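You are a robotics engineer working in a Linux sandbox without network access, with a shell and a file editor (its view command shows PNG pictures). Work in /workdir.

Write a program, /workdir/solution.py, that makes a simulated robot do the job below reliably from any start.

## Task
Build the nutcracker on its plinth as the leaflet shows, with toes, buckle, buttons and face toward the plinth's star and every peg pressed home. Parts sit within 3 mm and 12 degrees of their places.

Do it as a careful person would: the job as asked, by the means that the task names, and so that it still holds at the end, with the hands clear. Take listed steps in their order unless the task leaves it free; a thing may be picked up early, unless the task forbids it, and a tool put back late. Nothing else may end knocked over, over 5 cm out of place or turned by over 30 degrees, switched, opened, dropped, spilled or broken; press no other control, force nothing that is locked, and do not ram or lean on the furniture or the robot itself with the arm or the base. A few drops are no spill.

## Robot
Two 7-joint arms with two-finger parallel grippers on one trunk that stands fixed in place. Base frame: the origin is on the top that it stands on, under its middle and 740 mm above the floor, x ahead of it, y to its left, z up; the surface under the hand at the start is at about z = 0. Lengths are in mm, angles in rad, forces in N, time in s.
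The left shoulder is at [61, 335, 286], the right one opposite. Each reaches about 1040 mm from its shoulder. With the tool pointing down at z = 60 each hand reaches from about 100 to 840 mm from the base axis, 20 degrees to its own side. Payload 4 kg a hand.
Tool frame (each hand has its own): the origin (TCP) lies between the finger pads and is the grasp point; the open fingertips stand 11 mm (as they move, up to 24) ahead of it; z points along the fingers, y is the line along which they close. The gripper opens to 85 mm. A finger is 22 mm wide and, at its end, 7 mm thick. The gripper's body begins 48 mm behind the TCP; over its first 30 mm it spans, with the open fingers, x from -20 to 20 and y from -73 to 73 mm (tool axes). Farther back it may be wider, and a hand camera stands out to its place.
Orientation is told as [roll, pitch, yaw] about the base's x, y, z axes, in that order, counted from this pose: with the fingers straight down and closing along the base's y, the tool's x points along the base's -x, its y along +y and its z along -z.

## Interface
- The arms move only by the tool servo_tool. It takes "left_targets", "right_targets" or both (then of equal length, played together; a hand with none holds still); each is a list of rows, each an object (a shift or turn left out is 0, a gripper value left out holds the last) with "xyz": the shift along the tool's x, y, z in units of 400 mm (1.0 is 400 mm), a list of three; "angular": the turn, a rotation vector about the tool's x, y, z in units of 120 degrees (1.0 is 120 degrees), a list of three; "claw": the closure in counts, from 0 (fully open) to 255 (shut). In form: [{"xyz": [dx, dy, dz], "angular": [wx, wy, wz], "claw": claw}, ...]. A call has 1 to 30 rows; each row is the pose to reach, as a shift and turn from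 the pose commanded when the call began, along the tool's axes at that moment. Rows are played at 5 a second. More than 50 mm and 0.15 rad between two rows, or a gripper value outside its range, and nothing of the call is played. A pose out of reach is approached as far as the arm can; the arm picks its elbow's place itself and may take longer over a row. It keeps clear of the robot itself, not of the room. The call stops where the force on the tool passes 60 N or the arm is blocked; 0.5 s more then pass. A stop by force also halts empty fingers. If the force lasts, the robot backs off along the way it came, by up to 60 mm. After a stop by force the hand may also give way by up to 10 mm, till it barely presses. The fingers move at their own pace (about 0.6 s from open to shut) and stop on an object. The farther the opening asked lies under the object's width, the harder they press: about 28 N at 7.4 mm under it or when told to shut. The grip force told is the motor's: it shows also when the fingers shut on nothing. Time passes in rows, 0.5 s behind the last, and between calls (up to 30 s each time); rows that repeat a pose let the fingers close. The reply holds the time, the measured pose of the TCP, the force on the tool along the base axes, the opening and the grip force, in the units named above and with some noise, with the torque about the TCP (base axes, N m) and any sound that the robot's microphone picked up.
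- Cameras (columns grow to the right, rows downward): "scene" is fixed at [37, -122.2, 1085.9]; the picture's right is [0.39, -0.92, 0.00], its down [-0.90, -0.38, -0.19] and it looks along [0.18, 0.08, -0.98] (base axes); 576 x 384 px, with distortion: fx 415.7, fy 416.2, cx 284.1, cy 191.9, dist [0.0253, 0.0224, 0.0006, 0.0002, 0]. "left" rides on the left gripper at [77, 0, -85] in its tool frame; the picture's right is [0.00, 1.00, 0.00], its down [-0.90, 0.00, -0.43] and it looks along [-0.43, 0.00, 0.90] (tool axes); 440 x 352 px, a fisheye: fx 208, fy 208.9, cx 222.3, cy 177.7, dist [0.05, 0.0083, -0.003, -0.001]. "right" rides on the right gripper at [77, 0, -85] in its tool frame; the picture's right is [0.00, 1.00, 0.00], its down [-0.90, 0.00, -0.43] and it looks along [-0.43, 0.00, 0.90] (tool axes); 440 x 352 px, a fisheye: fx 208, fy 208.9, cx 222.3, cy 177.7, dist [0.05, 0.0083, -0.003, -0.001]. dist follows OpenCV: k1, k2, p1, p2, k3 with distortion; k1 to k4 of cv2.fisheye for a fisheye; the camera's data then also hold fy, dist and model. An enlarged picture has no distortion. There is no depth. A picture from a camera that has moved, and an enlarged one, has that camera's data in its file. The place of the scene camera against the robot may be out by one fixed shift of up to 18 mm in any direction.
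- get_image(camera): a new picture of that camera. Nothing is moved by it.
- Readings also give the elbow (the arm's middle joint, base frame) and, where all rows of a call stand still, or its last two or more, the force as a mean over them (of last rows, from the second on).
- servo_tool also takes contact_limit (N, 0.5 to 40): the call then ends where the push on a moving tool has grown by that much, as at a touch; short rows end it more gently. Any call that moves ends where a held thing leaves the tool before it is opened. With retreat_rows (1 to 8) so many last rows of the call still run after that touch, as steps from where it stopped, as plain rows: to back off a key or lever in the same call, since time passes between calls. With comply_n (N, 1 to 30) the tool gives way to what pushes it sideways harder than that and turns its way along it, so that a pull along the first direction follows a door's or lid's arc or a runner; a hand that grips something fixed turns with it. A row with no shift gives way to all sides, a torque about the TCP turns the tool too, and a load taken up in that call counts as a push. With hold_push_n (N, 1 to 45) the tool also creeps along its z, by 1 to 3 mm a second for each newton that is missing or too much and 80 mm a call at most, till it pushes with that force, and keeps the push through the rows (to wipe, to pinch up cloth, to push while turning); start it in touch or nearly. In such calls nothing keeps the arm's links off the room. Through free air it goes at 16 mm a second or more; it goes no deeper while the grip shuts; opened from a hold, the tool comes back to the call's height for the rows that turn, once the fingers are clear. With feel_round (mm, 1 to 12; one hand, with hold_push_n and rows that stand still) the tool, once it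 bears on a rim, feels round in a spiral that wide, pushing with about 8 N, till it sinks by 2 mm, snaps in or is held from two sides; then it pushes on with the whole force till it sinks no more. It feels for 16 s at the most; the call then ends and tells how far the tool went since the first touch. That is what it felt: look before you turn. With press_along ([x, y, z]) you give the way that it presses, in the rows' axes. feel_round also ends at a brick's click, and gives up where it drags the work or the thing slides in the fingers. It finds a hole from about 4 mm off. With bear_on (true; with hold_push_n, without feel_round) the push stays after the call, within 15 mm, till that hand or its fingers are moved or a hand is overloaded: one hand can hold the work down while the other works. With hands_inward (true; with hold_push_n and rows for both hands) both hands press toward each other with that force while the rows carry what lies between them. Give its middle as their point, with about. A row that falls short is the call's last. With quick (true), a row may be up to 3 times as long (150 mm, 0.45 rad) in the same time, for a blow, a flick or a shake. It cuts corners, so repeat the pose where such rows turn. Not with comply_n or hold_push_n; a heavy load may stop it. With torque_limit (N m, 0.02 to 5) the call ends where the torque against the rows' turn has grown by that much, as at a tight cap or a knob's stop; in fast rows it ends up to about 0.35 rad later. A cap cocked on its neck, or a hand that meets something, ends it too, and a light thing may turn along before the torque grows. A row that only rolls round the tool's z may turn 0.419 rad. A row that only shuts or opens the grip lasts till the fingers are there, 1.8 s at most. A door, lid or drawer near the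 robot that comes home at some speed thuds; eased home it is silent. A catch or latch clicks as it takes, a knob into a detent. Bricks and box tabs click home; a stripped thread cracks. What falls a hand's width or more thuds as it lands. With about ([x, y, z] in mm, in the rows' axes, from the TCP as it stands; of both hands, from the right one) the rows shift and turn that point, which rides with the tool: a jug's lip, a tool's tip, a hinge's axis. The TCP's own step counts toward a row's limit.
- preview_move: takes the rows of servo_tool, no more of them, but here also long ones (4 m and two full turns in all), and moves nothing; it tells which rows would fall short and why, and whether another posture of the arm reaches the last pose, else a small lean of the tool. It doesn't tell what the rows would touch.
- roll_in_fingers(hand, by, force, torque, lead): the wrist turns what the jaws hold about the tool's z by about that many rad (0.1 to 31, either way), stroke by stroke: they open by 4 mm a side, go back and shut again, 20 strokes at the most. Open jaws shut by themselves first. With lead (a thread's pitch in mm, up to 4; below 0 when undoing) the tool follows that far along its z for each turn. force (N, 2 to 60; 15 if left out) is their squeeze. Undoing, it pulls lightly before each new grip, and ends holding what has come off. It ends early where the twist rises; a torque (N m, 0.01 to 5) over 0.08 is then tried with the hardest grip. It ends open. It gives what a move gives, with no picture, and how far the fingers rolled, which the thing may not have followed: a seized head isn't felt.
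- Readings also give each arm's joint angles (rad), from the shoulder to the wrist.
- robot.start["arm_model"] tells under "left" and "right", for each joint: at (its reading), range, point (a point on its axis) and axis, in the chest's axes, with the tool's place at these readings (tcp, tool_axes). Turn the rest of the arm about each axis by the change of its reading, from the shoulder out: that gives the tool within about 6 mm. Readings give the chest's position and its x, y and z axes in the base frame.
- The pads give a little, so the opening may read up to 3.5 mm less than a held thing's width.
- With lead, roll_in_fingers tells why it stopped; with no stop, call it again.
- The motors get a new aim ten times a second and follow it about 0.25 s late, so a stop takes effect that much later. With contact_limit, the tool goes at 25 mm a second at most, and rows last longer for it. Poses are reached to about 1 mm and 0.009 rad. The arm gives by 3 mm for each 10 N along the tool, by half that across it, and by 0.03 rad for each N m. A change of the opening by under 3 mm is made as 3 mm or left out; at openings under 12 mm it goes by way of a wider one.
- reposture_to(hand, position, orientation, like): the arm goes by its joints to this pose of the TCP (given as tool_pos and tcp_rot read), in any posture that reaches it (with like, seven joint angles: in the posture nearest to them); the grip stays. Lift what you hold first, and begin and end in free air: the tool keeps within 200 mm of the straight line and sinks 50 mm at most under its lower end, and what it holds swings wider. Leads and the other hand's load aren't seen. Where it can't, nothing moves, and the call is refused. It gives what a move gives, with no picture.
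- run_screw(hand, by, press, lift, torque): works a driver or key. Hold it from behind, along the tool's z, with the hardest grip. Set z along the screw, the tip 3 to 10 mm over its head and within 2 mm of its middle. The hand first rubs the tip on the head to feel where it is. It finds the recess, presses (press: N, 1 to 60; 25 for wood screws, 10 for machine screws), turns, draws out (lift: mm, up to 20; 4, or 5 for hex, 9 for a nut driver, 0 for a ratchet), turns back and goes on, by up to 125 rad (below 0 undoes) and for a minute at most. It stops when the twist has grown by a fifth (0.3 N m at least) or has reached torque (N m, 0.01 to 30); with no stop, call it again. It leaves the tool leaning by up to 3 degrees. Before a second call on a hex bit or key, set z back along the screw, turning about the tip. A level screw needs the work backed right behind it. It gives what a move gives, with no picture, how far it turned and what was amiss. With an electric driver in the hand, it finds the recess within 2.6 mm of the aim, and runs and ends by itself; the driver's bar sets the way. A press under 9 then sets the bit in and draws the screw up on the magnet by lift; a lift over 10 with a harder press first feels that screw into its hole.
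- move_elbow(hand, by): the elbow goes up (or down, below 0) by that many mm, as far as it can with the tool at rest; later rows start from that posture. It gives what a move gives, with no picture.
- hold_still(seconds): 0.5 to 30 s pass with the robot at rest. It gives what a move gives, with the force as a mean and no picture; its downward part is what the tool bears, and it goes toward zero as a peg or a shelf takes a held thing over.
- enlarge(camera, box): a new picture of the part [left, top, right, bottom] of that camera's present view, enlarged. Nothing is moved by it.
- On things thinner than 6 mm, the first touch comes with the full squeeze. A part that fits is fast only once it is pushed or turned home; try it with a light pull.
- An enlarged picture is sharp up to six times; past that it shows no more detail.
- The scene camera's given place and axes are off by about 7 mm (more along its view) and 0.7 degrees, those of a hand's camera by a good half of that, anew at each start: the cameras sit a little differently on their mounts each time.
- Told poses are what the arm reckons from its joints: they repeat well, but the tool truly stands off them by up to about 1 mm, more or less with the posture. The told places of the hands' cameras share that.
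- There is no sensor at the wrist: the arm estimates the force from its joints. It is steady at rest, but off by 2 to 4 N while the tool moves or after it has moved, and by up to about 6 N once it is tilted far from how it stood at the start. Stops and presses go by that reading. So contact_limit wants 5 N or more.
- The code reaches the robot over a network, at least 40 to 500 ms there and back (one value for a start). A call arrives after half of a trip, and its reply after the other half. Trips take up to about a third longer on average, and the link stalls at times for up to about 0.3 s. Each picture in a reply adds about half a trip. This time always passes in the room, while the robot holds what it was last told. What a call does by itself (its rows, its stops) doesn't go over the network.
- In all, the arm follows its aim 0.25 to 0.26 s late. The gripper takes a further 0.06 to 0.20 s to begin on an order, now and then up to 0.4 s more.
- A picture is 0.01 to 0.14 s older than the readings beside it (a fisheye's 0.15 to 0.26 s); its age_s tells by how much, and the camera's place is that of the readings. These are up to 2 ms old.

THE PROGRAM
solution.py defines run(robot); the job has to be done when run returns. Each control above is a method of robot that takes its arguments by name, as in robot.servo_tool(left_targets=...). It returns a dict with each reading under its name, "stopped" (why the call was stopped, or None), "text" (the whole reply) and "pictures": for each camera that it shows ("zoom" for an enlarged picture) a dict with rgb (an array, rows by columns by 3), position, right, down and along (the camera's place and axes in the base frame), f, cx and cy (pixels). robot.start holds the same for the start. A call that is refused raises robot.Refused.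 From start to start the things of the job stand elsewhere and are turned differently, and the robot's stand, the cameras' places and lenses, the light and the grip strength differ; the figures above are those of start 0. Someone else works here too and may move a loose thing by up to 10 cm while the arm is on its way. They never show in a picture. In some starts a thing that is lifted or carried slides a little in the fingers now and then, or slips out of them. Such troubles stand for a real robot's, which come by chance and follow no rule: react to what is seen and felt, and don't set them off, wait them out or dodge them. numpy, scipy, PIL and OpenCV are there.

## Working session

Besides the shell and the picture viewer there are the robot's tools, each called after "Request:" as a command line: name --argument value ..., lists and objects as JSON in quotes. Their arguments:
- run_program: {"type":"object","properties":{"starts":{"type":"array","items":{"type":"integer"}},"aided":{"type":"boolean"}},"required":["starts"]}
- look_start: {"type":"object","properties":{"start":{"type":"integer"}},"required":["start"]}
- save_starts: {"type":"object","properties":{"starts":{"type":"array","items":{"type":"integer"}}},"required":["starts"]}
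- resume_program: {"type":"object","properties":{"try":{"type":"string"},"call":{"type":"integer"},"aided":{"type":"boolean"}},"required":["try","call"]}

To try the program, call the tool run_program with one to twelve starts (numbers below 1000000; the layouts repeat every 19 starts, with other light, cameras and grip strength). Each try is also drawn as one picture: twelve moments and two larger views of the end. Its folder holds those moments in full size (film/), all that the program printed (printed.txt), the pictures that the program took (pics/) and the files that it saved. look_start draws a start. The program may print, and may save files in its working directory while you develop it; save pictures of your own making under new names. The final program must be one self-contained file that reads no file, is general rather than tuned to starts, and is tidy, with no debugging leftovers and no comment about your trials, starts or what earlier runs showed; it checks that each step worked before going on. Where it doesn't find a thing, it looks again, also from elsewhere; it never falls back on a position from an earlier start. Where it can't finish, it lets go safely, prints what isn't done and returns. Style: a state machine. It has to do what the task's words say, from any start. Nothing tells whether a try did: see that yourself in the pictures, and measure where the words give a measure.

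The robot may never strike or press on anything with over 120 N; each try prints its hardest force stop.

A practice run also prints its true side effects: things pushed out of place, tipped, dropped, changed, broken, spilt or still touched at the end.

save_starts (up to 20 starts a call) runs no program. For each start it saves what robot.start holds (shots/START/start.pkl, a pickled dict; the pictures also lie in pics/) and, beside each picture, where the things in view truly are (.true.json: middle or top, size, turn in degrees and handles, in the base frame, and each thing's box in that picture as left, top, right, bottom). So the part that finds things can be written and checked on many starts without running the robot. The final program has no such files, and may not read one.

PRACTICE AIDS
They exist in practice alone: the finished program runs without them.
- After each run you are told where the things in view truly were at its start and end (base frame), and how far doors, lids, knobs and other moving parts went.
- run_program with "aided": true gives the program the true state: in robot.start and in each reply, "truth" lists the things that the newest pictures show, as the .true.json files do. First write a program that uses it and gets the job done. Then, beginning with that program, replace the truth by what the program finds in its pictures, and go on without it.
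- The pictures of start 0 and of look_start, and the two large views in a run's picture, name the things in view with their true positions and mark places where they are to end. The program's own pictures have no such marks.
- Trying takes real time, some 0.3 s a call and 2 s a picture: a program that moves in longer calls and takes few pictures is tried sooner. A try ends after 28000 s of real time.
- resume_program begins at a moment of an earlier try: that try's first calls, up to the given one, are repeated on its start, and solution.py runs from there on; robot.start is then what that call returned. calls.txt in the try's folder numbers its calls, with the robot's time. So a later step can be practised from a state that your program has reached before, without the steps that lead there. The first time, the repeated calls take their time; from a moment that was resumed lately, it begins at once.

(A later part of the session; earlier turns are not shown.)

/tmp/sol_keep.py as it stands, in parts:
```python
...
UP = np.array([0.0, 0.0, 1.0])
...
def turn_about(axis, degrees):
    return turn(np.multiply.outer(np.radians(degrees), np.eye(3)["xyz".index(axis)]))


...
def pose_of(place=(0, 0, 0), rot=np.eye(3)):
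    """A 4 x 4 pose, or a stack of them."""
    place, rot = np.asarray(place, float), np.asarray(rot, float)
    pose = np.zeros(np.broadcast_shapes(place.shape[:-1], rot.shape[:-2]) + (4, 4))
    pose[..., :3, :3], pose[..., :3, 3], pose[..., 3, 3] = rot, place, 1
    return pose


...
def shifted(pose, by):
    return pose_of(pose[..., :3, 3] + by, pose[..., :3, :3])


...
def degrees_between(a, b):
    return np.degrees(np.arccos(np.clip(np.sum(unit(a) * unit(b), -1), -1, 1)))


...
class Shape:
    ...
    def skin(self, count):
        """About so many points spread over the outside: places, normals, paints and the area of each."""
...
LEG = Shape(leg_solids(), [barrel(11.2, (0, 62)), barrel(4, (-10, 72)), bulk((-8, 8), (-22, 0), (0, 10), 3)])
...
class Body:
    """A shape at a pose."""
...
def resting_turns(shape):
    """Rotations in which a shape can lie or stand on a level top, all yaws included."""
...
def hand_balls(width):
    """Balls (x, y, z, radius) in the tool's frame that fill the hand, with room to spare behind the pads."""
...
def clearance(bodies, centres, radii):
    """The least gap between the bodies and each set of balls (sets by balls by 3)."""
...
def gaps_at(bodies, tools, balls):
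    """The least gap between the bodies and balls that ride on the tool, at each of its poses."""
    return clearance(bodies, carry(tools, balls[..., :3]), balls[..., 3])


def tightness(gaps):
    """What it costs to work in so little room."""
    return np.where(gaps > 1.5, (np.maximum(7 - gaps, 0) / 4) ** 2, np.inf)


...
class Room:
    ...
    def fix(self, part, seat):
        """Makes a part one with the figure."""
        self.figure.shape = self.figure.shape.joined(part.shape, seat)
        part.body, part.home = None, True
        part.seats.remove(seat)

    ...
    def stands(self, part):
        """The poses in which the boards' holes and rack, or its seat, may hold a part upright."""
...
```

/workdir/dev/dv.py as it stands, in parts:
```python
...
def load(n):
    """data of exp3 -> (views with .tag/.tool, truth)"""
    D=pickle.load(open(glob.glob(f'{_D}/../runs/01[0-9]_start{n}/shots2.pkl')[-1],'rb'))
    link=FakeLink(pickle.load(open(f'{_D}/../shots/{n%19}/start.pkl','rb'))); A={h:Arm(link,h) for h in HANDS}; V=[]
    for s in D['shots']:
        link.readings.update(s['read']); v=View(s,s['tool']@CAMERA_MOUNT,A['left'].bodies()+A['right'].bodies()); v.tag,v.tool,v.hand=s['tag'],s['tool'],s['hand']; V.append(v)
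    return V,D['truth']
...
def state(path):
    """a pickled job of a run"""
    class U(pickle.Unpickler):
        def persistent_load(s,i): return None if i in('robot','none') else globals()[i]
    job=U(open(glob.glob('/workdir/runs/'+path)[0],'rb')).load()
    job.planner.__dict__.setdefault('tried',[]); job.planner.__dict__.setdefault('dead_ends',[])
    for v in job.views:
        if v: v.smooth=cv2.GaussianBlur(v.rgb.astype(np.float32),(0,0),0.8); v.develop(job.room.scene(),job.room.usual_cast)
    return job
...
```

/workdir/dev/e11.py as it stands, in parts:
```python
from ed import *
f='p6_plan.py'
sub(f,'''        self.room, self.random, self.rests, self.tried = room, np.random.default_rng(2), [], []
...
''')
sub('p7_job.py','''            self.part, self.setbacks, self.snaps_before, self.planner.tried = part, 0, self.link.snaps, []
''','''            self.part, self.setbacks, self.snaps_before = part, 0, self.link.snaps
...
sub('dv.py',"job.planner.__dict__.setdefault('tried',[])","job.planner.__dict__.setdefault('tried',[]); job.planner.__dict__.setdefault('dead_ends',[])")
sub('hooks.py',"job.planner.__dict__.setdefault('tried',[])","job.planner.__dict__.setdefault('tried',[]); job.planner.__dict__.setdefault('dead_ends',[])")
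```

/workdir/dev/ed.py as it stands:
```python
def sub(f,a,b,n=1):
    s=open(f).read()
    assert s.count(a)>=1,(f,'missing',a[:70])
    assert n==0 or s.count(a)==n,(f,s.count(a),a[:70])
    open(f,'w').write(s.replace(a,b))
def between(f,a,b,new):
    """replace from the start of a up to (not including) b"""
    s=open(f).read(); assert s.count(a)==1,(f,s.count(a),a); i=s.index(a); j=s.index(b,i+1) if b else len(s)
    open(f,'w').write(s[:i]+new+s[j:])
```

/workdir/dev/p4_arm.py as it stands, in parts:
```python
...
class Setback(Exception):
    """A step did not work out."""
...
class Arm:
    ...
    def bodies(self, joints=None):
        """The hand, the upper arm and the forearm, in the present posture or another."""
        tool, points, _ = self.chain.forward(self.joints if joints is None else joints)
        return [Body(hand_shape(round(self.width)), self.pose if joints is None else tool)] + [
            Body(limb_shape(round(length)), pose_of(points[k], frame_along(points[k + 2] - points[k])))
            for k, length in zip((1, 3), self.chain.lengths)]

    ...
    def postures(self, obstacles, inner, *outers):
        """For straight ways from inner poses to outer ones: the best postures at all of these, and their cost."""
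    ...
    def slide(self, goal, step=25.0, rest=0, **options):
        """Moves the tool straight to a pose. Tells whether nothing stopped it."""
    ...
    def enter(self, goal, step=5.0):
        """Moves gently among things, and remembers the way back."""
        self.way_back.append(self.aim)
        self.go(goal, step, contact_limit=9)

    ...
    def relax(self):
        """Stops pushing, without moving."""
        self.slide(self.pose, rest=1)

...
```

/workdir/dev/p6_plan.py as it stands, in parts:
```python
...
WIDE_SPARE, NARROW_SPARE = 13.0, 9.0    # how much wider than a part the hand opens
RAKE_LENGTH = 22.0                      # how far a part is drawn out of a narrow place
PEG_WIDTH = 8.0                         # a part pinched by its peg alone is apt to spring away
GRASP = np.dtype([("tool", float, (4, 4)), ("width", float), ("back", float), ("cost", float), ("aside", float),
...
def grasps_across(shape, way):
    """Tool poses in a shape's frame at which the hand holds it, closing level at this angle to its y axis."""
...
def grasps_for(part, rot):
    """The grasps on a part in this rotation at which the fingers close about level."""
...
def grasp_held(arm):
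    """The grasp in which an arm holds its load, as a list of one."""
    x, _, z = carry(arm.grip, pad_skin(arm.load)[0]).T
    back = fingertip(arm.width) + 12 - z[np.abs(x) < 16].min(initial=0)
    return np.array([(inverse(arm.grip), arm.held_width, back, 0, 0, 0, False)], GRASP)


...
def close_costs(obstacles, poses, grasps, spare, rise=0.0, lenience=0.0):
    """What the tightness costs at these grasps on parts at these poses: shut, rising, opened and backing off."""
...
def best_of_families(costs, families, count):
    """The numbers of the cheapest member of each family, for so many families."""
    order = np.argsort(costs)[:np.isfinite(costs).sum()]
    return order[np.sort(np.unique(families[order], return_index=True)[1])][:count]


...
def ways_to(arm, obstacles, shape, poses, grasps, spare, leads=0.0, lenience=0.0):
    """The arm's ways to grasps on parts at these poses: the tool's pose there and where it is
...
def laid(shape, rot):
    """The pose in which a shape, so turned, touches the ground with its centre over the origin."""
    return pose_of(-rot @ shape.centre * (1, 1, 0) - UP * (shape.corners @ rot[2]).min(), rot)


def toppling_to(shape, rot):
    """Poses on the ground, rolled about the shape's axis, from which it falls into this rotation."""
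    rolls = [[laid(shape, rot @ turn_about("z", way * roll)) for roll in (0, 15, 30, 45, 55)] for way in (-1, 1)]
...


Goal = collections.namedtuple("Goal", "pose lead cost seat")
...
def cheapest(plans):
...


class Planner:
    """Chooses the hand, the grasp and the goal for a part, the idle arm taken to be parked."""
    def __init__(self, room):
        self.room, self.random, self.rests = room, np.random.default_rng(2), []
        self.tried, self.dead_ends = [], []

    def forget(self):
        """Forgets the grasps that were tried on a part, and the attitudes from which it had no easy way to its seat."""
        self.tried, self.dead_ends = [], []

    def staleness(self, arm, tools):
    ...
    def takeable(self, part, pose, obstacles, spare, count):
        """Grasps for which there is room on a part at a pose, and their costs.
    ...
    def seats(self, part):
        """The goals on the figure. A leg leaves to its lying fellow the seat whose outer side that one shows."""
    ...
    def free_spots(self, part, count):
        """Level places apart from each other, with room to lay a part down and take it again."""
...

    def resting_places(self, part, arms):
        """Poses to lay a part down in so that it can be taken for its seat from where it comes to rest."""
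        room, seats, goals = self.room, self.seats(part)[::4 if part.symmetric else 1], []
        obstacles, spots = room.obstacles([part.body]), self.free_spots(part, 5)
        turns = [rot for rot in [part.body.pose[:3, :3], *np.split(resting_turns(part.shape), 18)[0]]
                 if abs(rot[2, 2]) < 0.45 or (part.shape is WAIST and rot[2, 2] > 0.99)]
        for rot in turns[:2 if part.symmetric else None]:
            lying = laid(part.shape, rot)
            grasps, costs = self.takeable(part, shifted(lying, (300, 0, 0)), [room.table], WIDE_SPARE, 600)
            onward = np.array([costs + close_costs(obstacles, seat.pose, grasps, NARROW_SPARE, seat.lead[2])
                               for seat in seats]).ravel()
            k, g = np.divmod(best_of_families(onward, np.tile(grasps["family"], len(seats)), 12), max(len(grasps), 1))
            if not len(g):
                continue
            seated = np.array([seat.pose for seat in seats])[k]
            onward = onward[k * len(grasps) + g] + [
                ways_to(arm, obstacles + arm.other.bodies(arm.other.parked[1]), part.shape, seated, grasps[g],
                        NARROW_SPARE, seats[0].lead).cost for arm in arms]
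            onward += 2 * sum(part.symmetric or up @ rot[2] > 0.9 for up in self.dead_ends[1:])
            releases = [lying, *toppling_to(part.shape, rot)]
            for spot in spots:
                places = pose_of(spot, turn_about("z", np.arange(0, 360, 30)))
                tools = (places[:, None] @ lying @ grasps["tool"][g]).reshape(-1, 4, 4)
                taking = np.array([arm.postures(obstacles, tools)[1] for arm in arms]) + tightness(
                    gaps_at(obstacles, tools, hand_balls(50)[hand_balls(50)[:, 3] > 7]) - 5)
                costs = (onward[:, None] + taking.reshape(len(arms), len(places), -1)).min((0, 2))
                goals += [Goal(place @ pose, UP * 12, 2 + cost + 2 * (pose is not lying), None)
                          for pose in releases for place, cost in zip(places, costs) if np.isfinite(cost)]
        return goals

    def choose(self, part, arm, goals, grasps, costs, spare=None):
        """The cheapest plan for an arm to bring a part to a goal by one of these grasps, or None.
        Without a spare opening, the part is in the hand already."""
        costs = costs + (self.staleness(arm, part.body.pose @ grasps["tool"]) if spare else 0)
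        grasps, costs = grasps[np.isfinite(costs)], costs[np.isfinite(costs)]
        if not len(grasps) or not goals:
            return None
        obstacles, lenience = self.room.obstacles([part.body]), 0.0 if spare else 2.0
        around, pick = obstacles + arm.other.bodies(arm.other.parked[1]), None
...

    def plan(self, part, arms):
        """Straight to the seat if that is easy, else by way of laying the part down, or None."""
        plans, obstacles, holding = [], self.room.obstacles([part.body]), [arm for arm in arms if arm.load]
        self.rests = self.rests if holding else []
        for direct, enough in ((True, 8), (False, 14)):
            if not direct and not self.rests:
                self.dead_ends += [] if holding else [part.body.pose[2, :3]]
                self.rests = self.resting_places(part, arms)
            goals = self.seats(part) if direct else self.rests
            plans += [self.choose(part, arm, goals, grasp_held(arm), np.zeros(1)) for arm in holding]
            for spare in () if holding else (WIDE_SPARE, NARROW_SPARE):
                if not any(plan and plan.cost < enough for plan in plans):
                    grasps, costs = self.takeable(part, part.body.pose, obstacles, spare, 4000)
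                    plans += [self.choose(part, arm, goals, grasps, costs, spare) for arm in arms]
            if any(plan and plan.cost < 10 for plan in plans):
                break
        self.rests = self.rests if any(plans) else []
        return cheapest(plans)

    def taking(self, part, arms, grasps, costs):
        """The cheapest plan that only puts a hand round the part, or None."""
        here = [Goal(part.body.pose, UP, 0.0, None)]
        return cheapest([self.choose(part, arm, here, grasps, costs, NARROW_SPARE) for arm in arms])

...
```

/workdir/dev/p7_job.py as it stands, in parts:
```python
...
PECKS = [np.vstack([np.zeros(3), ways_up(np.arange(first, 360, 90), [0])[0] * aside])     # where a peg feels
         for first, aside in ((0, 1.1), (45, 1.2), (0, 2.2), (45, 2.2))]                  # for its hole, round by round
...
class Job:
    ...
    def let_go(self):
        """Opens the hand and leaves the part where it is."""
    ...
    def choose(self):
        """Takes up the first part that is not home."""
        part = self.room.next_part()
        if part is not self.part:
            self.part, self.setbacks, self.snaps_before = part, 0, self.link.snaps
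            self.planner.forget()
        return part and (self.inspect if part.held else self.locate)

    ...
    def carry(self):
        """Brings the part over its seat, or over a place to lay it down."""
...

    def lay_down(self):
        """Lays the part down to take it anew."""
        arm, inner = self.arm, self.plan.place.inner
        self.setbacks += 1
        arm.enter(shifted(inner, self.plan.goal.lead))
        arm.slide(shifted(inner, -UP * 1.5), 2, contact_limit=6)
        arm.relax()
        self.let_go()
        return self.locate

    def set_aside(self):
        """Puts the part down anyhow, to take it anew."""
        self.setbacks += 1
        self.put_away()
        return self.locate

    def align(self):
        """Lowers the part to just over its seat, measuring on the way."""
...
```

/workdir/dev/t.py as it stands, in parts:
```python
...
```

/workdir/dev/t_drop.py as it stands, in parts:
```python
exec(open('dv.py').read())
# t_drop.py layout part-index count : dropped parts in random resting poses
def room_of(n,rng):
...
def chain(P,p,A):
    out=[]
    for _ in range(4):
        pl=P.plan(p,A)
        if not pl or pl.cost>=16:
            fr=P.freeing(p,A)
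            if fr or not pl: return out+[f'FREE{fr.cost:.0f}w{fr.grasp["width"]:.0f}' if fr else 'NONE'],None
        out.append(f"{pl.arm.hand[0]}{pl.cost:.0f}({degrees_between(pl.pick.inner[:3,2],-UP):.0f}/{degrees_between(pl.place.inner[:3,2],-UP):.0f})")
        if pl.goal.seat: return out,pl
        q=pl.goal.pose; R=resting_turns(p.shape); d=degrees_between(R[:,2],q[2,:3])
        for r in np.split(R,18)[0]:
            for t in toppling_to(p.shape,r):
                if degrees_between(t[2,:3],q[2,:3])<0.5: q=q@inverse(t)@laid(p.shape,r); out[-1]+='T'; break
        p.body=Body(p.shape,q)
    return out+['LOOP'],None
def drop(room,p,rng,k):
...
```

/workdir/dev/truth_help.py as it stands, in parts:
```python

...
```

```bash
cd /workdir/dev; grep -H "slipped\|not show\|slid" ../runs/0[12]*/printed.txt | sed 's#../runs/##; s#/printed.txt##' | cut -c1-90; sed -n 60,121p p1b_parts.py
```

```text
012_start0:first leg: it does not show in the hand
012_start0:first leg: it does not show in the hand
012_start0:first leg: it does not show in the hand
013_start2:survey: the plinth does not show as it should
015_start3:plume: it slipped out of the fingers
017_start5:head: it does not show in the hand
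017_start5:head: it does not show in the hand
017_start5:head: it does not show in the hand
017_start5:head: it does not show in the hand
017_start5:head: it does not show in the hand
017_start5:head: it does not show in the hand
017_start5:head: it does not show in the hand
017_start5:head: it does not show in the hand
017_start5:head: it does not show in the hand
017_start5:head: it does not show in the hand
017_start5:head: it does not show in the hand
017_start5:head: it does not show in the hand
017_start5:head: it does not show in the hand
017_start5:head: it does not show in the hand
017_start9:head: it does not show in the hand
019_start18:coat: it does not show in the hand
019_start18:coat: it does not show in the hand

def shoulder_solids():
    tenon = [(x * (2.5 - cut), y * (5 - cut), z) for x in (-1, 1) for y in (-1, 1)
             for z, cut in ((0, 0), (-10.4, 0), (-11.5, 0.9))]
    return [block("gold", (-7, 27), (-9, 9), (0, 6), 1.9), Solid(tenon, "wood")]


def straight_arm_solids():
    limb = dict(at=(18, 0), sides=20)
    return shoulder_solids() + [
        loft("red", (0, 8.4), (-37, 7.1), **limb), loft("gold", (-37, 7.4), (-42, 7.4), **limb),
        loft("white", (-42, 5), (-45, 6.8), (-50, 6.8), (-54, 3.8), **limb)]


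def bent_arm_solids():
    return mirrored(shoulder_solids() + [
        loft("red", (0, 8.4), (-42, 7), at=(18, 0), sides=20), block("red", (12.5, 23.5), (-18.4, 0), (-42, -31), 1.8),
        loft("white", (-43, 9), (-31, 9), at=(18, -27), sides=20), hole(-31, 5.1, (18, -27))])


def staff_solids():
    return [loft("gold", (-12, 2.6), (-11, 3.5), (148, 3.5), sides=16),
            loft("gold", (148, 4), (150, 7), (166, 7), (174, 2), sides=16)]


def board_shape(holes, rack=()):
    return Shape([block("wood", (-135, 135), (-110, 110), (0, 15)), *(block("wood", *spans) for spans in rack),
                  *(hole(15, 4.5, at) for at in holes)],
                 [bulk((-135, 135), (-110, 110), (0, 15)), *(bulk(*spans) for spans in rack)])


def arm_bulks(side):
    return [bulk(np.multiply(side, (-7, 27)), (-9, 9), (0, 6)), bulk((-2.5, 2.5), (-5, 5), (-11.5, 0))]


PLINTH_HOLES = ((-13, 12), (13, 12), (44, -22), (-41, -15))
BODY_HOLES = ((-35, -60), (-95, -60), (-80, 50), (61, 50), (79, 50))
HEAD_HOLES = ((-90, -60), (-10, -60), (70, -60))
BODY_BOARD = board_shape(BODY_HOLES)
HEAD_BOARD = board_shape(HEAD_HOLES, (((-76, -14), (48, 72), (15, 73)), ((83, 107), (48, 72), (15, 45))))
LEAFLET = Shape([block("paper", (-210, 210), (0, 4), (0, 303))], [bulk((-218, 218), (-8, 165), (0, 311))])
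LEAFLET_LEAN = turn_about("x", -29)
PLINTH = Shape(plinth_solids(), [bulk((-70, 70), (-50, 50), (0, 24), 7)])
LEG = Shape(leg_solids(), [barrel(11.2, (0, 62)), barrel(4, (-10, 72)), bulk((-8, 8), (-22, 0), (0, 10), 3)])
DRUM = Shape(drum_solids(), [barrel(15.2, (0, 26)), barrel(4, (-10, 0))])
WAIST = Shape(waist_solids(), [bulk((-31, 31), (-21, 21), (0, 26), 21)])
COAT = Shape(coat_solids(), [bulk((-31, 31), (-20.5, 20.5), (0, 48), 20), bulk((-13, 13), (-4, 4), (-10, 0), 4)])
STRAIGHT_ARM = Shape(straight_arm_solids(), arm_bulks(1) + [barrel(8.4, (-54, 0), (18, 0))])
BENT_ARM = Shape(bent_arm_solids(), arm_bulks(-1) + [barrel(8.4, (-42, 0), (-18, 0)),
                                                     bulk((-27, -9), (-36, 0), (-43, -31), 9)])
HEAD = Shape(head_solids(), [barrel(18, (10, 40)), barrel(10, (0, 10)), barrel(4, (-10, 0)),
                             bulk((-7, 7), (-20, -10), (2, 31), 3)])
HAT = Shape(hat_solids(), [barrel(20.2, (0, 42)), barrel(4, (-10, 0))])
PLUME = Shape(plume_solids(), [barrel(7.6, (0, 20)), barrel(4, (-9, 27))])
STAFF = Shape(staff_solids(), [barrel(3.5, (-12, 148)), barrel(7, (148, 174))])
POLE = Shape([loft("hand", (0, 52), (105, 52), sides=12), block("hand", (-128, 82), (-30, 30), (80, 108)),
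              Solid([(x - z / 5, y, 100 + z) for x, y in outline(26, at=(-10, 0), sides=8) for z in (0, 900)], "hand")],
             [barrel(54, (0, 105)), bulk((-128, 84), (-32, 32), (78, 110)), bulk((-110, 20), (-28, 28), (100, 400)),
              bulk((-300, -40), (-28, 28), (400, 1000))])
ARM_BASE = Shape([loft("hand", (0, 46), (40, 48), (345, 52), sides=16)],
                 [barrel(48, (0, 100)), barrel(55, (100, 200)), barrel(64, (200, 345)),
                  bulk((-66, 0), (-36, 36), (0, 110), 10)])
```

```bash
cd /workdir/dev; cat p3_robot.py
```

```text
# ---------------------------------------------------------------- the robot's geometry

FINGERS_DOWN = np.diag([-1.0, 1.0, -1.0])
CAMERA_MOUNT = pose_of([77, 0, -85], turn_about("y", -25.5) @ turn_about("z", 90))
FAR = 60.0      # gaps wider than this are not told apart


def fingertip(width):
    """How far the fingertips stand ahead of the TCP at this opening."""
    return np.sqrt(57.5 ** 2 - (width / 2 - 5.5) ** 2) - 33


@functools.lru_cache(None)
def hand_balls(width):
    """Balls (x, y, z, radius) in the tool's frame that fill the hand, with room to spare behind the pads."""
    pad, tip = width / 2, fingertip(width)
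    knuckle = np.array([0, np.interp(width, (0, 40, 85), (54, 59, 63)), np.interp(width, (0, 85), (-62, -86)), 14])
    joint = np.array([0, pad + 22, tip - 51, 14])
    side = [(x, pad + 3.5, tip - z, 3.5) for x in (-7.5, 0, 7.5) for z in (3.5, 10, 17, 25, 34)]
    side += [(x, pad + y, tip - 0.5, 0.6) for x in (-10.5, 10.5) for y in (0.6, 6.5)]
    side += [(x, pad + 6.5, tip - z, 6.5) for x in (-4, 4) for z in (13, 24, 35)]
    side += [joint, (joint + knuckle) / 2, knuckle, (0, 16, -68, 24), (0, 24, -86, 24)]
    side += [(x, pad + 7, tip - 49, 10) for x in (-8, 8)] + [(x, pad / 2 + 10, tip / 2 - 64, 12) for x in (-10, 10)]
    side += [(62, 28, -152, 28)]
    middle = [(0, 0, -122, 47), (0, 0, -160, 46), (0, 0, -205, 47), (0, 0, -255, 50), (0, 0, -308, 55),
              (81, 0, -98, 25), (54, 0, -110, 16), (-41, 0, -97, 27)]
    return np.concatenate([side, np.multiply(side, (1, -1, 1, 1)), middle])


def balls_for(widths, shape=None, grips=None):
    """For each opening the hand's balls, and behind them those of a shape held at each grip."""
    balls = np.array([hand_balls(round(width)) for width in np.clip(widths, 0, 85)])
    if shape is None:
        return balls
    skin = carry(grips, shape.skin(40)[0])
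    return np.concatenate([balls, np.concatenate([skin, np.full(skin.shape[:-1] + (1,), 3.0)], -1)], 1)


@functools.lru_cache(None)
def hand_shape(width):
    pad, tip = width / 2, fingertip(width)
    solids = [loft("hand", (-100, 39), (-310, 42), sides=12), block("hand", (-20, 20), (-43, 43), (-102, -47)),
              block("hand", (36, 101), (-16, 16), (-124, -87)), block("hand", (-54, -27), (-16, 16), (-119, -81)),
              block("hand", (38, 81), (-50, 50), (-166, -137))]
    for side in (-1, 1):
        solids += [block("hand", (-11, 11), side * np.array([pad, pad + 7]), (tip - 38, tip)),
                   block("hand", (-9, 9), side * np.array([pad + 7, pad + 13]), (tip - 44, tip - 6)),
                   Solid([(x * wide, side * y, z) for x in (-1, 1) for wide, y, z in (
                       (14, pad, tip - 38), (14, pad + 31, tip - 44), (20, 70, -62), (20, 68, -91), (20, 8, -85))],
                       "hand")]
    return Shape(solids)


@functools.lru_cache(None)
def limb_shape(length):
    return Shape([loft("hand", (-45, 50), (length + 45, 50), sides=12)], [barrel(50, (-45, length + 45))])


def frame_along(way):
    """Some rotation whose z axis points that way."""
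    way = unit(way)
    across = unit(np.cross(way, [0.31, 0.95, 0.02]))
    return np.stack([across, np.cross(way, across), way], -1)


def clearance(bodies, centres, radii):
    """The least gap between the bodies and each set of balls (sets by balls by 3)."""
    flat = centres.reshape(-1, 3)
    sizes = np.broadcast_to(radii, centres.shape[:-1]).ravel()
    gaps, squares = np.full(len(flat), FAR), np.sum(flat ** 2, 1)
    for body in bodies:
        middle = body.centre
        near = np.nonzero(squares - 2 * flat @ middle + middle @ middle < (body.shape.radius + FAR + sizes) ** 2)[0]
        if not len(near):
            continue
        local, gap = body.pose[:3, :3].T @ (flat[near] - body.pose[:3, 3]).T, np.inf
        for centre, half, rounding in body.shape.bulks:
            x, y, z = np.abs(local - centre[:, None]) - (half - (rounding, rounding, 0))[:, None]
            side = np.sqrt(np.maximum(x, 0) ** 2 + np.maximum(y, 0) ** 2) + np.minimum(np.maximum(x, y), 0) - rounding
            gap = np.minimum(gap, np.sqrt(np.maximum(side, 0) ** 2 + np.maximum(z, 0) ** 2)
                             + np.minimum(np.maximum(side, z), 0))
        gaps[near] = np.minimum(gaps[near], gap - sizes[near])
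    return gaps.reshape(centres.shape[:-1]).min(-1)


def gaps_at(bodies, tools, balls):
    """The least gap between the bodies and balls that ride on the tool, at each of its poses."""
    return clearance(bodies, carry(tools, balls[..., :3]), balls[..., 3])


def tightness(gaps):
    """What it costs to work in so little room."""
    return np.where(gaps > 1.5, (np.maximum(7 - gaps, 0) / 4) ** 2, np.inf)


def backed(tools, by):
    """Tool poses drawn back along the fingers."""
    return shifted(tools, -tools[..., :3, 2] * np.asarray(by)[..., None])


def limbs_at(points):
    """Points along the upper arm and the forearm, from those on the joints' axes."""
    shoulder, elbow, wrist = (points[:, None, k] for k in (1, 3, 5))
    return np.concatenate([shoulder + (elbow - shoulder) * np.linspace(0.4, 1, 5)[:, None],
                           elbow + (wrist - elbow) * np.linspace(0.2, 0.8, 4)[:, None]], 1)


class Chain:
    """The seven joints of one arm: rolls and bends by turns."""

    def __init__(self, model, chest):
        self.reference = np.array(model["at"])
        self.low, self.high = np.transpose(model["range"])
        self.points, self.axes = np.add(model["point"], chest), unit(model["axis"])
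        self.tool = pose_of(np.add(model["tcp"], chest), turn(rotvec_of(np.transpose(model["tool_axes"]))))
        self.stretched, points, axes = self.forward(np.zeros(7))
        self.signs = np.round(axes[:, 1] + axes[:, 2])
        self.shoulder = np.append(points[0, :2], points[1, 2])
        self.lengths = np.diff([points[1, 2], points[3, 2], points[5, 2], self.stretched[2, 3]])

    def forward(self, joints):
        """The tool's pose, and a point on each joint's axis and its direction."""
        rot, shift, points, axes = np.eye(3), np.zeros(joints.shape[:-1] + (3,)), [], []
        for point, axis, angle in zip(self.points, self.axes, np.moveaxis(joints - self.reference, -1, 0)):
            points.append(rot @ point + shift)
            axes.append(rot @ axis + 0 * shift)
            cross, angle = np.cross(np.eye(3), axis), angle[..., None, None]
            rot = rot @ (np.eye(3) + np.sin(angle) * cross + (1 - np.cos(angle)) * (cross @ cross))
            shift = points[-1] - rot @ point
        return pose_of(shift, rot) @ self.tool, np.stack(points, -2), np.stack(axes, -2)

    def refine(self, poses, joints, rounds=6):
        """Postures near these that reach the poses, and whether they do."""
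        for _ in range(rounds):
            tool, points, axes = self.forward(joints)
            miss = np.concatenate([(poses[..., :3, 3] - tool[..., :3, 3]) / 300,
                                   rotvec_of(poses[..., :3, :3] @ np.swapaxes(tool[..., :3, :3], -1, -2))], -1)
            slopes = np.concatenate([np.cross(axes, tool[..., None, :3, 3] - points) / 300, axes], -1)
            normal = np.swapaxes(slopes, -1, -2) @ slopes + 1e-3 * np.eye(6)
            step = (slopes @ np.linalg.solve(normal, miss[..., None]))[..., 0]
            joints = joints + step / np.maximum(1, 2 * np.abs(step).max(-1, keepdims=True))
        return joints, (np.linalg.norm(miss, axis=-1) < 4e-3) & (self.leeway(joints).min(-1) > 0.05)

    def leeway(self, joints):
        return np.minimum(joints - self.low, self.high - joints)

    def sketch(self, poses, swivels):
        """Rough postures for each pose: for each swivel of the elbow, the wrist bent either way."""
        upper, fore, hand = self.lengths
        poses = poses[:, None]
        span = poses[..., :3, 3] - hand * poses[..., :3, 2] - self.shoulder
        far, way = np.linalg.norm(span, axis=-1, keepdims=True), unit(span)
        out = np.clip((far ** 2 + upper ** 2 - fore ** 2) / (2 * far * upper), -1, 1)
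        aside = unit(np.cross(UP, way))
        swivels = np.radians(swivels)[:, None]
        arm = way * out + (np.cross(way, aside) * np.cos(swivels) + aside * np.sin(swivels)) * np.sqrt(1 - out ** 2)
        forearm = unit(span - upper * arm)
        facing = np.where(np.sum(arm[..., :2] * forearm[..., :2], -1) * arm[..., 2]
                          >= np.sum(arm[..., :2] ** 2, -1) * forearm[..., 2], 1, -1)
        angles = [np.arctan2(facing * arm[..., 1], facing * arm[..., 0]), facing * np.arccos(arm[..., 2])]
        rot = turn_about("z", np.degrees(angles[0])) @ turn_about("y", np.degrees(angles[1]))
        local = np.einsum("...ij,...i->...j", rot, forearm)
        angles += [np.arctan2(local[..., 1], local[..., 0]), np.arccos(np.clip(local[..., 2], -1, 1))]
        rot = rot @ turn_about("z", np.degrees(angles[2])) @ turn_about("y", np.degrees(angles[3]))
        rest = np.swapaxes(rot, -1, -2) @ poses[..., :3, :3] @ self.stretched[:3, :3].T
        return self.signs * np.concatenate([np.stack(angles + [
            np.arctan2(bend * rest[..., 1, 2], bend * rest[..., 0, 2]), bend * np.arccos(np.clip(rest[..., 2, 2], -1, 1)),
            np.arctan2(bend * rest[..., 2, 1], -bend * rest[..., 2, 0])], -1) for bend in (1, -1)], 1)

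    def strain(self, joints):
        """How awkward postures are: near a joint's end, or with a straight wrist or elbow."""
        return (np.sum(np.maximum(0.45 - self.leeway(joints), 0) ** 2, -1) * 12
                + np.sum(np.maximum(0.6 - np.abs(joints[..., [3, 5]]), 0) ** 2, -1) * 14)

    def reach_costs(self, poses):
        """About how awkward it is to reach each pose."""
        joints = self.sketch(poses, (0, 40, -40))
        return np.where(self.leeway(joints).min(-1) > 0, self.strain(joints), 15).min(1)

    def limb_gaps(self, bodies, joints):
        """The least gap of the upper arm and forearm to the bodies and to the arm's own hand."""
        tool, points, _ = self.forward(joints)
        shoulder, elbow = points[:, 1:2], points[:, 3:4]
        hand = hand_balls(85)[hand_balls(85)[:, 3] > 13]
        away, way = carry(tool, hand[:, :3]) - shoulder, unit(elbow - shoulder)
        away -= way * np.clip(np.sum(away * way, -1, keepdims=True), 0, self.lengths[0])
        return np.minimum(clearance(bodies, limbs_at(points), 58), (np.linalg.norm(away, axis=-1) - hand[:, 3] - 55).min(1))
```

```bash
cd /workdir/dev; grep -H "^RECOVER" ../runs/0[12]*/log.txt | grep -v "017_start5\|012_start0" | sed 's#../runs/##; s#/log.txt:RECOVER##; s# t=[0-9]* real=[0-9]*##' | cut -c1-100 | grep -v "no clear way\|refused\|has moved"
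```

```text
012_start4 second leg #179 no grasp suits
012_start4 second leg #186 no grasp suits
012_start4 second leg #194 no grasp suits
012_start4 second leg #202 no grasp suits
012_start4 second leg #228 no grasp suits
012_start4 second leg #229 no grasp suits
013_start0 drum #201 the way was blocked: stopped (right hand): the held thing left the tool; the co
013_start0 drum #307 it does not go home
013_start0 drum #332 the figure is not where it was
013_start0 drum #390 the figure is not where it was
013_start0 waist #503 the peg missed its hole
013_start0 waist #523 the peg missed its hole
013_start0 waist #541 the peg missed its hole
013_start0 waist #559 the peg missed its hole
013_start0 waist #577 the peg missed its hole
013_start0 waist #595 the peg missed its hole
013_start0 waist #613 the peg missed its hole
013_start0 waist #631 the peg missed its hole
013_start0 waist #649 the peg missed its hole
013_start0 waist #667 the peg missed its hole
013_start0 head #932 the peg missed its hole
013_start0 staff #1067 no grasp suits
013_start0 staff #1068 no grasp suits
013_start0 staff #1069 no grasp suits
013_start0 staff #1070 no grasp suits
013_start0 staff #1071 no grasp suits
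013_start0 staff #1072 no grasp suits
013_start0 staff #1073 no grasp suits
013_start0 staff #1074 no grasp suits
013_start0 staff #1075 no grasp suits
013_start0 staff #1103 the peg missed its hole
013_start0 staff #1141 it does not stand in its seat
013_start1 first leg #172 it does not go home
013_start1 first leg #198 the figure is not where it was
013_start1 first leg #248 the figure is not where it was
013_start1 first leg #291 no grasp suits
013_start1 first leg #292 no grasp suits
013_start1 first leg #293 no grasp suits
013_start1 first leg #294 no grasp suits
013_start1 first leg #295 no grasp suits
013_start1 first leg #296 no grasp suits
013_start1 first leg #297 no grasp suits
013_start1 first leg #298 no grasp suits
013_start2  #42 the plinth does not show as it should
013_start3 staff #623 it is not where it was seen
013_start3 staff #668 it was not found
013_start3 staff #713 it is not where it was seen
013_start3 staff #751 it was not found
013_start3 staff #793 it was not found
013_start3 staff #834 it was not found
013_start3 staff #878 it was not found
013_start3 staff #925 it is not where it was seen
013_start3 staff #996 no grasp suits
013_start3 staff #997 no grasp suits
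013_start5 straight arm #401 the way was blocked: stopped (right hand): the held thing left the tool
013_start5 straight arm #409 no grasp suits
013_start5 straight arm #416 no grasp suits
013_start5 straight arm #423 no grasp suits
013_start5 straight arm #429 no grasp suits
013_start5 straight arm #435 no grasp suits
013_start5 straight arm #441 no grasp suits
013_start5 straight arm #448 no grasp suits
013_start5 straight arm #454 no grasp suits
013_start5 straight arm #461 no grasp suits
013_start5 straight arm #467 no grasp suits
013_start6 first leg #203 it does not go home
013_start6 first leg #230 the figure is not where it was
013_start6 first leg #278 the figure is not where it was
013_start6 first leg #335 the hand met something
013_start6 first leg #345 the hand met something
013_start6 first leg #355 the hand met something
013_start6 first leg #365 the hand met something
013_start6 first leg #375 the hand met something
013_start6 first leg #385 the hand met something
013_start6 first leg #399 the hand fell short
015_start0 waist #312 the peg does not find its hole
015_start0 hat #630 the hand met something
015_start0 plume #696 the fingers did not close on it
015_start0 plume #714 the fingers did not close on it
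015_start0 plume #759 the way was blocked: stopped (right hand): the held thing left the tool; the c
015_start0 plume #763 it is not where it was seen
015_start0 plume #833 the way was blocked: stopped (right hand): the held thing left the tool; the c
015_start0 plume #837 it is not where it was seen
015_start0 staff #955 it is not where it was seen
015_start0 staff #1000 it was not found
015_start0 staff #1041 it was not found
015_start0 staff #1080 it was not found
015_start0 staff #1123 it is not where it was seen
015_start0 staff #1169 it was not found
015_start0 staff #1209 it was not found
015_start0 staff #1252 it was not found
015_start0 staff #1292 it was not found
015_start0 staff #1349 it is not where it was seen
015_start0 staff #1393 it was not found
015_start0 staff #1433 it was not found
015_start2 staff #770 it is not where it was seen
015_start2 staff #823 it was not found
015_start2 staff #868 it was not found
015_start2 staff #911 it was not found
015_start2 staff #956 it was not found
015_start2 staff #1006 it was not found
015_start2 staff #1048 it was not found
015_start2 staff #1100 it was not found
015_start2 staff #1142 it was not found
015_start2 staff #1188 it was not found
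015_start2 staff #1229 it was not found
015_start2 staff #1270 it was not found
015_start2 staff #1309 it was not found
015_start3 head #483 the way was blocked: stopped (right hand): the held thing left the tool; the co
015_start3 plume #712 the peg missed its hole
015_start3 plume #726 the figure is not where it was
015_start3 plume #763 it slipped out of the fingers
015_start3 plume #773 it is not where it was seen
015_start3 plume #819 it is not where it was seen
015_start3 plume #864 it is not where it was seen
015_start3 plume #913 it is not where it was seen
015_start3 plume #965 it is not where it was seen
015_start3 plume #1020 it is not where it was seen
015_start3 plume #1045 the plinth was not found
015_start3 plume #1093 it is not where it was seen
015_start3 plume #1157 it is not where it was seen
015_start3 plume #1206 it is not where it was seen
017_start6 straight arm #556 it does not stand in its seat
017_start7 first leg #100 the hand met something
017_start8 first leg #81 no grasp suits
017_start8 drum #509 the hand fell short
017_start9 head #531 it does not show in the hand
019_start11 staff #832 the hand met something
019_start11 staff #886 the figure is not where it was
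019_start11 staff #895 the table cannot be looked over
019_start11 staff #903 no place to look from
019_start11 staff #903 no place to look from
019_start11 staff #903 no place to look from
019_start11 staff #903 no place to look from
019_start11 staff #903 no place to look from
019_start11 staff #903 no place to look from
019_start11 staff #903 no place to look from
019_start11 staff #903 no place to look from
019_start12 first leg #88 the fingers did not close on it
019_start13 drum #197 it is not where it was seen
019_start13 head #500 the hand met something
019_start17 plume #588 the fingers did not close on it
019_start17 plume #601 it is not where it was seen
019_start17 plume #651 it is not where it was seen
019_start17 plume #701 no place to look from
019_start17 plume #701 no place to look from
019_start17 plume #701 no place to look from
019_start17 plume #701 no place to look from
019_start17 plume #701 no place to look from
019_start17 plume #701 no place to look from
019_start17 plume #701 no place to look from
019_start17 plume #701 no place to look from
019_start17 plume #701 no place to look from
019_start17 plume #701 no place to look from
019_start18 coat #436 it does not show in the hand
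019_start18 coat #485 the hand met something
019_start18 coat #508 the hand met something
019_start18 coat #545 it does not show in the hand
019_start18 plume #919 the hand fell short
020_start27 drum #295 the way was blocked: stopped (right hand): the held thing left the tool; the c
020_start27 plume #770 it is not where it was seen
020_start27 plume #824 it is not where it was seen
020_start27 plume #876 it is not where it was seen
020_start36 plume #587 the fingers did not close on it
020_start36 plume #605 the fingers did not close on it
020_start37 bent arm #550 it is not where it was seen
020_start37 bent arm #615 it is not where it was seen
020_start37 bent arm #674 it is not where it was seen
020_start37 plume #971 the hand fell short
020_start37 plume #990 the hand fell short
020_start37 plume #1010 the hand fell short
020_start37 plume #1029 the hand fell short
020_start37 plume #1046 the hand fell short
020_start37 plume #1063 the hand fell short
020_start37 plume #1082 the hand fell short
020_start37 plume #1100 the hand fell short
020_start37 plume #1120 the hand fell short
020_start37 plume #1137 the hand fell short
020_start37 plume #1156 the hand fell short
020_start37 plume #1173 the hand fell short
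020_start37 plume #1190 the hand fell short
022_start38 first leg #105 the way was blocked: stopped (left hand): the held thing left the tool; t
022_start38 hat #605 the way was blocked: stopped (right hand): the held thing left the tool; the co
022_start39 second leg #179 the way was blocked: stopped (right hand): the held thing left the tool;
022_start39 second leg #184 it is not where it was seen
022_start39 second leg #247 the hand met something
022_start39 hat #750 the way was blocked: stopped (right hand): the held thing left the tool; the co
022_start39 hat #778 the way was blocked: stopped (right hand): the held thing left the tool; the co
022_start39 hat #800 the hand met something
022_start40 second leg #161 the way was blocked: stopped (left hand): the held thing left the tool; 
022_start40 second leg #177 the hand met something
023_start42 second leg #205 stopped in row 18 (right hand): the held thing left the tool; the comman
023_start43 plume #646 stopped (left hand): the held thing left the tool; the commanded pose is now 
023_start43 plume #653 it is not where it was seen
023_start44 head #517 stopped (left hand): the held thing left the tool; the commanded pose is now t
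023_start44 head #520 it is not where it was seen
023_start44 head #585 stopped in row 6 (left hand): the held thing left the tool; the commanded pose
023_start44 plume #800 stopped (right hand): the held thing left the tool; the commanded pose is now
023_start44 plume #804 it is not where it was seen
023_start44 plume #856 it is not where it was seen
023_start44 plume #908 it is not where it was seen
023_start44 plume #963 no grasp suits
023_start44 plume #967 no grasp suits
023_start44 plume #970 no grasp suits
023_start44 plume #973 no grasp suits
023_start44 plume #976 no grasp suits
023_start44 plume #979 no grasp suits
023_start44 plume #982 no grasp suits
023_start44 plume #985 no grasp suits
023_start44 plume #988 no grasp suits
023_start45 staff #706 it is not where it was seen
023_start45 staff #758 it was not found
023_start47 first leg #92 stopped in row 4 (left hand): the held thing left the tool; the commanded 
023_start47 second leg #253 stopped (left hand): the held thing left the tool; the commanded pose is
023_start47 coat #514 stopped in row 4 (left hand): the held thing left the tool; the commanded pose
023_start47 hat #751 stopped (left hand): the held thing left the tool; the commanded pose is now th
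023_start47 hat #754 it is not where it was seen
023_start47 hat #823 stopped in row 11 (right hand): the held thing left the tool; the commanded pos
023_start50 first leg #103 the fingers did not close on it
023_start50 first leg #118 no grasp suits
023_start50 drum #273 stopped in row 2 (right hand): the held thing left the tool; the commanded pos
023_start50 coat #392 stopped in row 5 (left hand): the held thing left the tool; the commanded pose
023_start50 head #560 stopped (left hand): the held thing left the tool; the commanded pose is now t
023_start50 head #563 it is not where it was seen
023_start50 head #615 it was not found
023_start50 head #662 it was not found
023_start50 head #724 it is not where it was seen
023_start50 head #779 it is not where it was seen
023_start50 head #838 it is not where it was seen
023_start50 head #895 it is not where it was seen
023_start50 head #960 it is not where it was seen
023_start50 head #1006 it was not found
023_start50 head #1065 it is not where it was seen
023_start50 head #1110 it was not found
023_start50 head #1164 it is not where it was seen
023_start51 drum #197 it is not where it was seen
023_start51 drum #257 it is not where it was seen
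023_start51 drum #333 stopped (right hand): the held thing left the tool; the commanded pose is now 
023_start51 drum #336 it is not where it was seen
023_start53 coat #352 stopped in row 7 (right hand): the held thing left the tool; the commanded pos
```

```bash
cd /workdir/dev; cat > e12.py <<'E'
from ed import *
f='p6_plan.py'
sub(f,'''        self.tried, self.dead_ends = [], []

    def forget(self):
        """Forgets the grasps that were tried on a part, and the attitudes from which it had no easy way to its seat."""
        self.tried, self.dead_ends = [], []
''','''        self.tried, self.laid = [], []      # the grasps by which the part was taken, the poses it was laid down in
''')
between(f,'    def resting_places(self','    def choose(self','''    def resting_places(self, part, arms, targets):
        """Poses to lay a part down in so that it can be taken to one of the targets from where it comes to rest."""
        room, goals = self.room, []
        obstacles, spots = room.obstacles([part.body]), self.free_spots(part, 5)
        turns = [part.body.pose[:3, :3]] * int(abs(part.body.pose[2, 2]) < 0.45) + [
            rot for rot in np.split(resting_turns(part.shape), 18)[0]
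            if abs(rot[2, 2]) < 0.45 or (abs(rot[2, 2]) > 0.99 and not part.symmetric)]
        for rot in turns[:2 if part.symmetric else None] if targets else ():
            lying = laid(part.shape, rot)
            grasps, costs = self.takeable(part, shifted(lying, (300, 0, 0)), [room.table], WIDE_SPARE, 600)
            onward = np.array([costs + close_costs(obstacles, target.pose, grasps, NARROW_SPARE, target.lead[2])
                               for target in targets]).ravel()
            families = np.tile(grasps["family"], len(targets))
            k, g = np.divmod(best_of_families(onward, families, 12), max(len(grasps), 1))
            if not len(g):
                continue
            there = np.array([target.pose for target in targets])[k]
            onward = onward[k * len(grasps) + g] + [
                ways_to(arm, obstacles + arm.other.bodies(arm.other.parked[1]), part.shape, there, grasps[g],
                        NARROW_SPARE, targets[0].lead).cost for arm in arms]
            releases = [lying, *toppling_to(part.shape, rot)]
            for spot in spots:
                places = pose_of(spot, turn_about("z", np.arange(0, 360, 30)))
                tools = (places[:, None] @ lying @ grasps["tool"][g]).reshape(-1, 4, 4)
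                taking = np.array([arm.postures(obstacles, tools)[1] for arm in arms]) + tightness(
                    gaps_at(obstacles, tools, hand_balls(50)[hand_balls(50)[:, 3] > 7]) - 5)
                costs = (onward[:, None] + taking.reshape(len(arms), len(places), -1)).min((0, 2))
                goals += [Goal(place @ pose, REST_LEAD, 2 + cost + 2 * (pose is not lying), None)
                          for pose in releases for place, cost in zip(places, costs) if np.isfinite(cost)]
        return [goal._replace(cost=goal.cost + 3 * sum(pose[2, :3] @ goal.pose[2, :3] > 0.95 for pose in self.laid))
                for goal in goals]

    def holes(self, part):
        """The free holes of the boards, in which a lying leg may be stood up to be taken from another side."""
        if part.shape is not LEG or abs(part.body.pose[2, 2]) > 0.45:
            return []
        poses = self.room.stands(part)[::2]
        gaps = clearance(self.room.obstacles([part.body, self.room.table, *self.room.boards]),
                         carry(poses, part.shape.skin(40)[0]), 0)
        return [Goal(pose, REST_LEAD, 9.0, None) for pose in poses[gaps > 25]]

''')
between(f,'    def plan(self, part, arms):','    def taking(self','''    def best_to(self, part, arms, goals, enough):
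        """The cheapest plan to bring a part to a goal; the hand opens narrowly unless a wide one is cheap enough."""
        holding, plan = [arm for arm in arms if arm.load], None
        if holding:
            return self.choose(part, holding[0], goals, grasp_held(holding[0]), np.zeros(1))
        for spare in WIDE_SPARE, NARROW_SPARE:
            if not plan or plan.cost >= enough:
                grasps, costs = self.takeable(part, part.body.pose, self.room.obstacles([part.body]), spare, 4000)
                plan = cheapest([plan] + [self.choose(part, arm, goals, grasps, costs, spare) for arm in arms])
        return plan

    def plan(self, part, arms):
        """Straight to the seat if that is easy, else by way of laying the part down once, else twice, or None."""
        seats, self.rests = self.seats(part), self.rests if part.held else []
        plan = self.best_to(part, arms, seats, 8)
        if not plan or plan.cost >= 10:
            self.rests = self.rests or (self.resting_places(part, arms, seats[::4 if part.symmetric else 1])
                                        + self.holes(part))
            plan = cheapest([plan, self.best_to(part, arms, self.rests, 14)])
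        if not plan and not part.symmetric:
            by_attitude = {tuple(goal.pose[2, :3].round(2)): goal
                           for goal in sorted(self.rests, key=lambda goal: -goal.cost)}
            self.rests = self.resting_places(part, arms, list(by_attitude.values()))
            plan = self.best_to(part, arms, self.rests, 14)
        self.rests = self.rests if plan else []
        return plan

''')
sub(f,'''PEG_WIDTH = 8.0 ''','''REST_LEAD = UP * 14.0                   # where a part stops over the place that it is laid down in
PEG_WIDTH = 8.0 ''')
sub('p7_job.py','''            self.planner.forget()
''','''            self.planner.tried, self.planner.laid = [], []
''')
between('p7_job.py','    def lay_down(self):','    def set_aside(self):','''    def lay_down(self):
        """Lays the part down, or feels for the hole to stand it in, so as to take it anew."""
        arm, inner, goal = self.arm, self.plan.place.inner, self.plan.goal
        self.setbacks += 1
        self.planner.laid.append(goal.pose)
        arm.enter(shifted(inner, goal.lead))
        for aside in np.concatenate(PECKS):
            arm.slide(shifted(inner, aside + goal.lead), 4)
            arm.slide(shifted(inner, aside - UP * 1.5), 2, contact_limit=6)
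            if arm.pose[2, 3] < inner[2, 3] + 6:
                arm.relax()
                self.let_go()
                return self.locate
            arm.slide(shifted(inner, aside + goal.lead), 4)
        raise Setback("it does not come down")

''')
sub('dv.py',"'dead_ends'","'laid'")
sub('hooks.py',"'dead_ends'","'laid'")
sub('t_drop.py','''        p.body=Body(p.shape,q)
''','''        p.body=Body(p.shape,q); P.laid.append(pl.goal.pose); out[-1]+=str(q[2,:3].round(1)).replace(' ',',').replace(',,',',')
''')
E
python3 e12.py; export OMP_NUM_THREADS=1; python3 t.py 026_start59:187 026_start59:304 & timeout 500 python3 t_drop.py 5 0,1,2 2,5,9; wait
```

```text
13 1 [[13.0, 2.0, 77.0]] [21.78] [1.78] [5.22]
left [12.] [13.72] [[191.01  99.42 197.9 ]] [inf] [inf] [inf]
[60, 60, 7, 60, 60, 60, 60, 2, 60, 60, 60, 60, 60, 60, 60, 60, 60, 60, 60, 60, 60, 60, 60] [ 0.34 -0.36 -0.87]
right [0.] [0.] [[191.01  99.42 482.9 ]] [0.51] [0.51] [inf]
[60, 60, 7, 60, 60, 60, 60, 2, 60, 60, 60, 60, 60, 60, 60, 60, 60, 60, 60, 60, 60, 10, 60] [ 0.34 -0.36 -0.87]
9 7 [[15.0, -2.0, 73.0], [13.0, -2.0, 69.0], [16.0, -1.0, 76.0], [14.0, -2.0, 71.0], [13.0, 2.0, 77.0], [13.0, -2.0, 75.0], [14.0, -2.0, 77.0]] [21.78 21.78 21.78 21.78 21.78 21.78 21.78] [1.73 1.68 1.58 1.68 1.78 0.8  0.62] [4.77 5.33 5.32 4.78 5.22 5.98 6.2 ]
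left [ 9.56  8.73 10.75  8.85 12.   12.06 13.09] [10.09 10.09 10.09 10.09 13.72 12.54 12.54] [[192.97 103.16 194.22]
 [194.69 101.34 189.89]] [inf inf inf inf inf inf inf] [inf inf inf inf inf inf inf] [inf inf inf inf inf inf inf]
[60, 60, 3, 60, 60, 60, 60, 2, 60, 60, 60, 60, 60, 60, 60, 60, 60, 60, 60, 60, 60, 60, 60] [ 0.34 -0.36 -0.87]
right [0. 0. 0. 0. 0. 0. 0.] [0. 0. 0. 0. 0. 0. 0.] [[192.97 103.16 479.22]
 [194.69 101.34 474.89]] [0.51 0.51 0.51 0.51 0.51 0.51 0.51] [0.51 0.51 0.51 0.51 0.51 0.51 0.51] [inf inf inf inf inf inf inf]
[60, 60, 3, 60, 60, 60, 60, 2, 60, 60, 60, 60, 60, 60, 60, 60, 60, 60, 60, 60, 60, 7, 60] [ 0.34 -0.36 -0.87]
straight arm [-0. -1. -0.] FREE6w34 | FREE6w34 | FREE6w15
straight arm [-0.  1. -0.] FREE6w34 | FREE4w34 | FREE6w34
straight arm [ 1. -0. -0.] FREE4w18 | l9(28/60) | FREE5w10
```

```bash
cd /workdir/dev; cat > t_pl.py <<'E'
from dv import *
for f in sys.argv[1:]:
    run,n=f.split(':'); job=state(f'{run}/state{n}_pick.pkl'); part=job.part; P=job.planner; P.tried=[]; t=time.time()
    p=P.plan(part,job.arms)
    print(f,part.name,part.body.pose[2,:3],p and (p.arm.hand,round(float(p.cost),1),round(float(p.goal.cost),1),p.goal.seat or (p.goal.pose[:3,3],p.goal.pose[2,:3]),p.grasp['tool'][:3,3],int(degrees_between(p.place.inner[:3,2],-UP))),round(time.time()-t))
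E
export OMP_NUM_THREADS=1; python3 t_pl.py 026_start59:187 026_start59:304 &
cat > t.py <<'E'
__name__='x'
exec(open('t_drop.py').read())
n,k,i=5,0,5
rng=np.random.default_rng(n*100+k); A,room=room_of(n,rng); P=Planner(room)
for p in room.parts[:i]: room.fix(p,p.seats[0])
p=room.parts[i]; p.body,down=drop(room,p,rng,k)
r1=P.resting_places(p,A,P.seats(p))
def summ(R):
    by={tuple(g.pose[2,:3].round(2).tolist()):g for g in sorted(R,key=lambda g:-g.cost)}
    print({k:round(float(g.cost),1) for k,g in by.items()}); return list(by.values())
T=summ(r1)
r2=P.resting_places(p,A,T); summ(r2)
for spare in (13,9):
    g,c=P.takeable(p,p.body.pose,room.obstacles([p.body]),spare,4000); print(len(g),sorted(set(g['width'].round().tolist())),c.min(initial=99))
g=grasps_for(p,p.body.pose[:3,:3]); print(len(g),sorted(set(g['width'].round().tolist())))
for way in (0,70,90,110): g=grasps_across(p.shape,way); print(way,len(g),sorted(set(g['width'].round().tolist())),sorted(set(g['family'].tolist())))
E
python3 t.py; wait
```

```text
{(0.94, 0.0, 0.33): 6.4}
{(0.94, 0.0, 0.33): 5.1}
124 [14.0, 15.0, 16.0, 29.0, 34.0] 3.030462155939698
502 [14.0, 15.0, 16.0, 29.0, 34.0] 2.9278423790117447
6256 [14.0, 15.0, 16.0, 29.0, 34.0]
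0 4692 [10.0, 14.0, 15.0, 16.0, 17.0, 18.0] [-135, -120, -105, -90, -75, -60, -45, -30, -15, 0, 15, 30, 45, 60, 75, 90, 105, 120, 135]
70 1424 [14.0, 15.0, 16.0] [-135, -120, -105, -90, -75, -60, -45, 30, 45, 60, 75, 90, 105, 120, 135]
90 3780 [14.0, 15.0, 16.0, 29.0, 34.0] [-135, -120, -105, -90, -75, -60, -45, -30, -15, 0, 15, 30, 45, 60, 75, 90, 105, 120, 135]
110 1264 [14.0, 15.0, 16.0] [-135, -120, -105, -90, -75, -60, -45, -30, 45, 60, 75, 90, 105, 120, 135]
026_start59:187 second leg [0.99 0.14 0.01] None 11
026_start59:304 second leg [0.99 0.15 0.02] None 8
```

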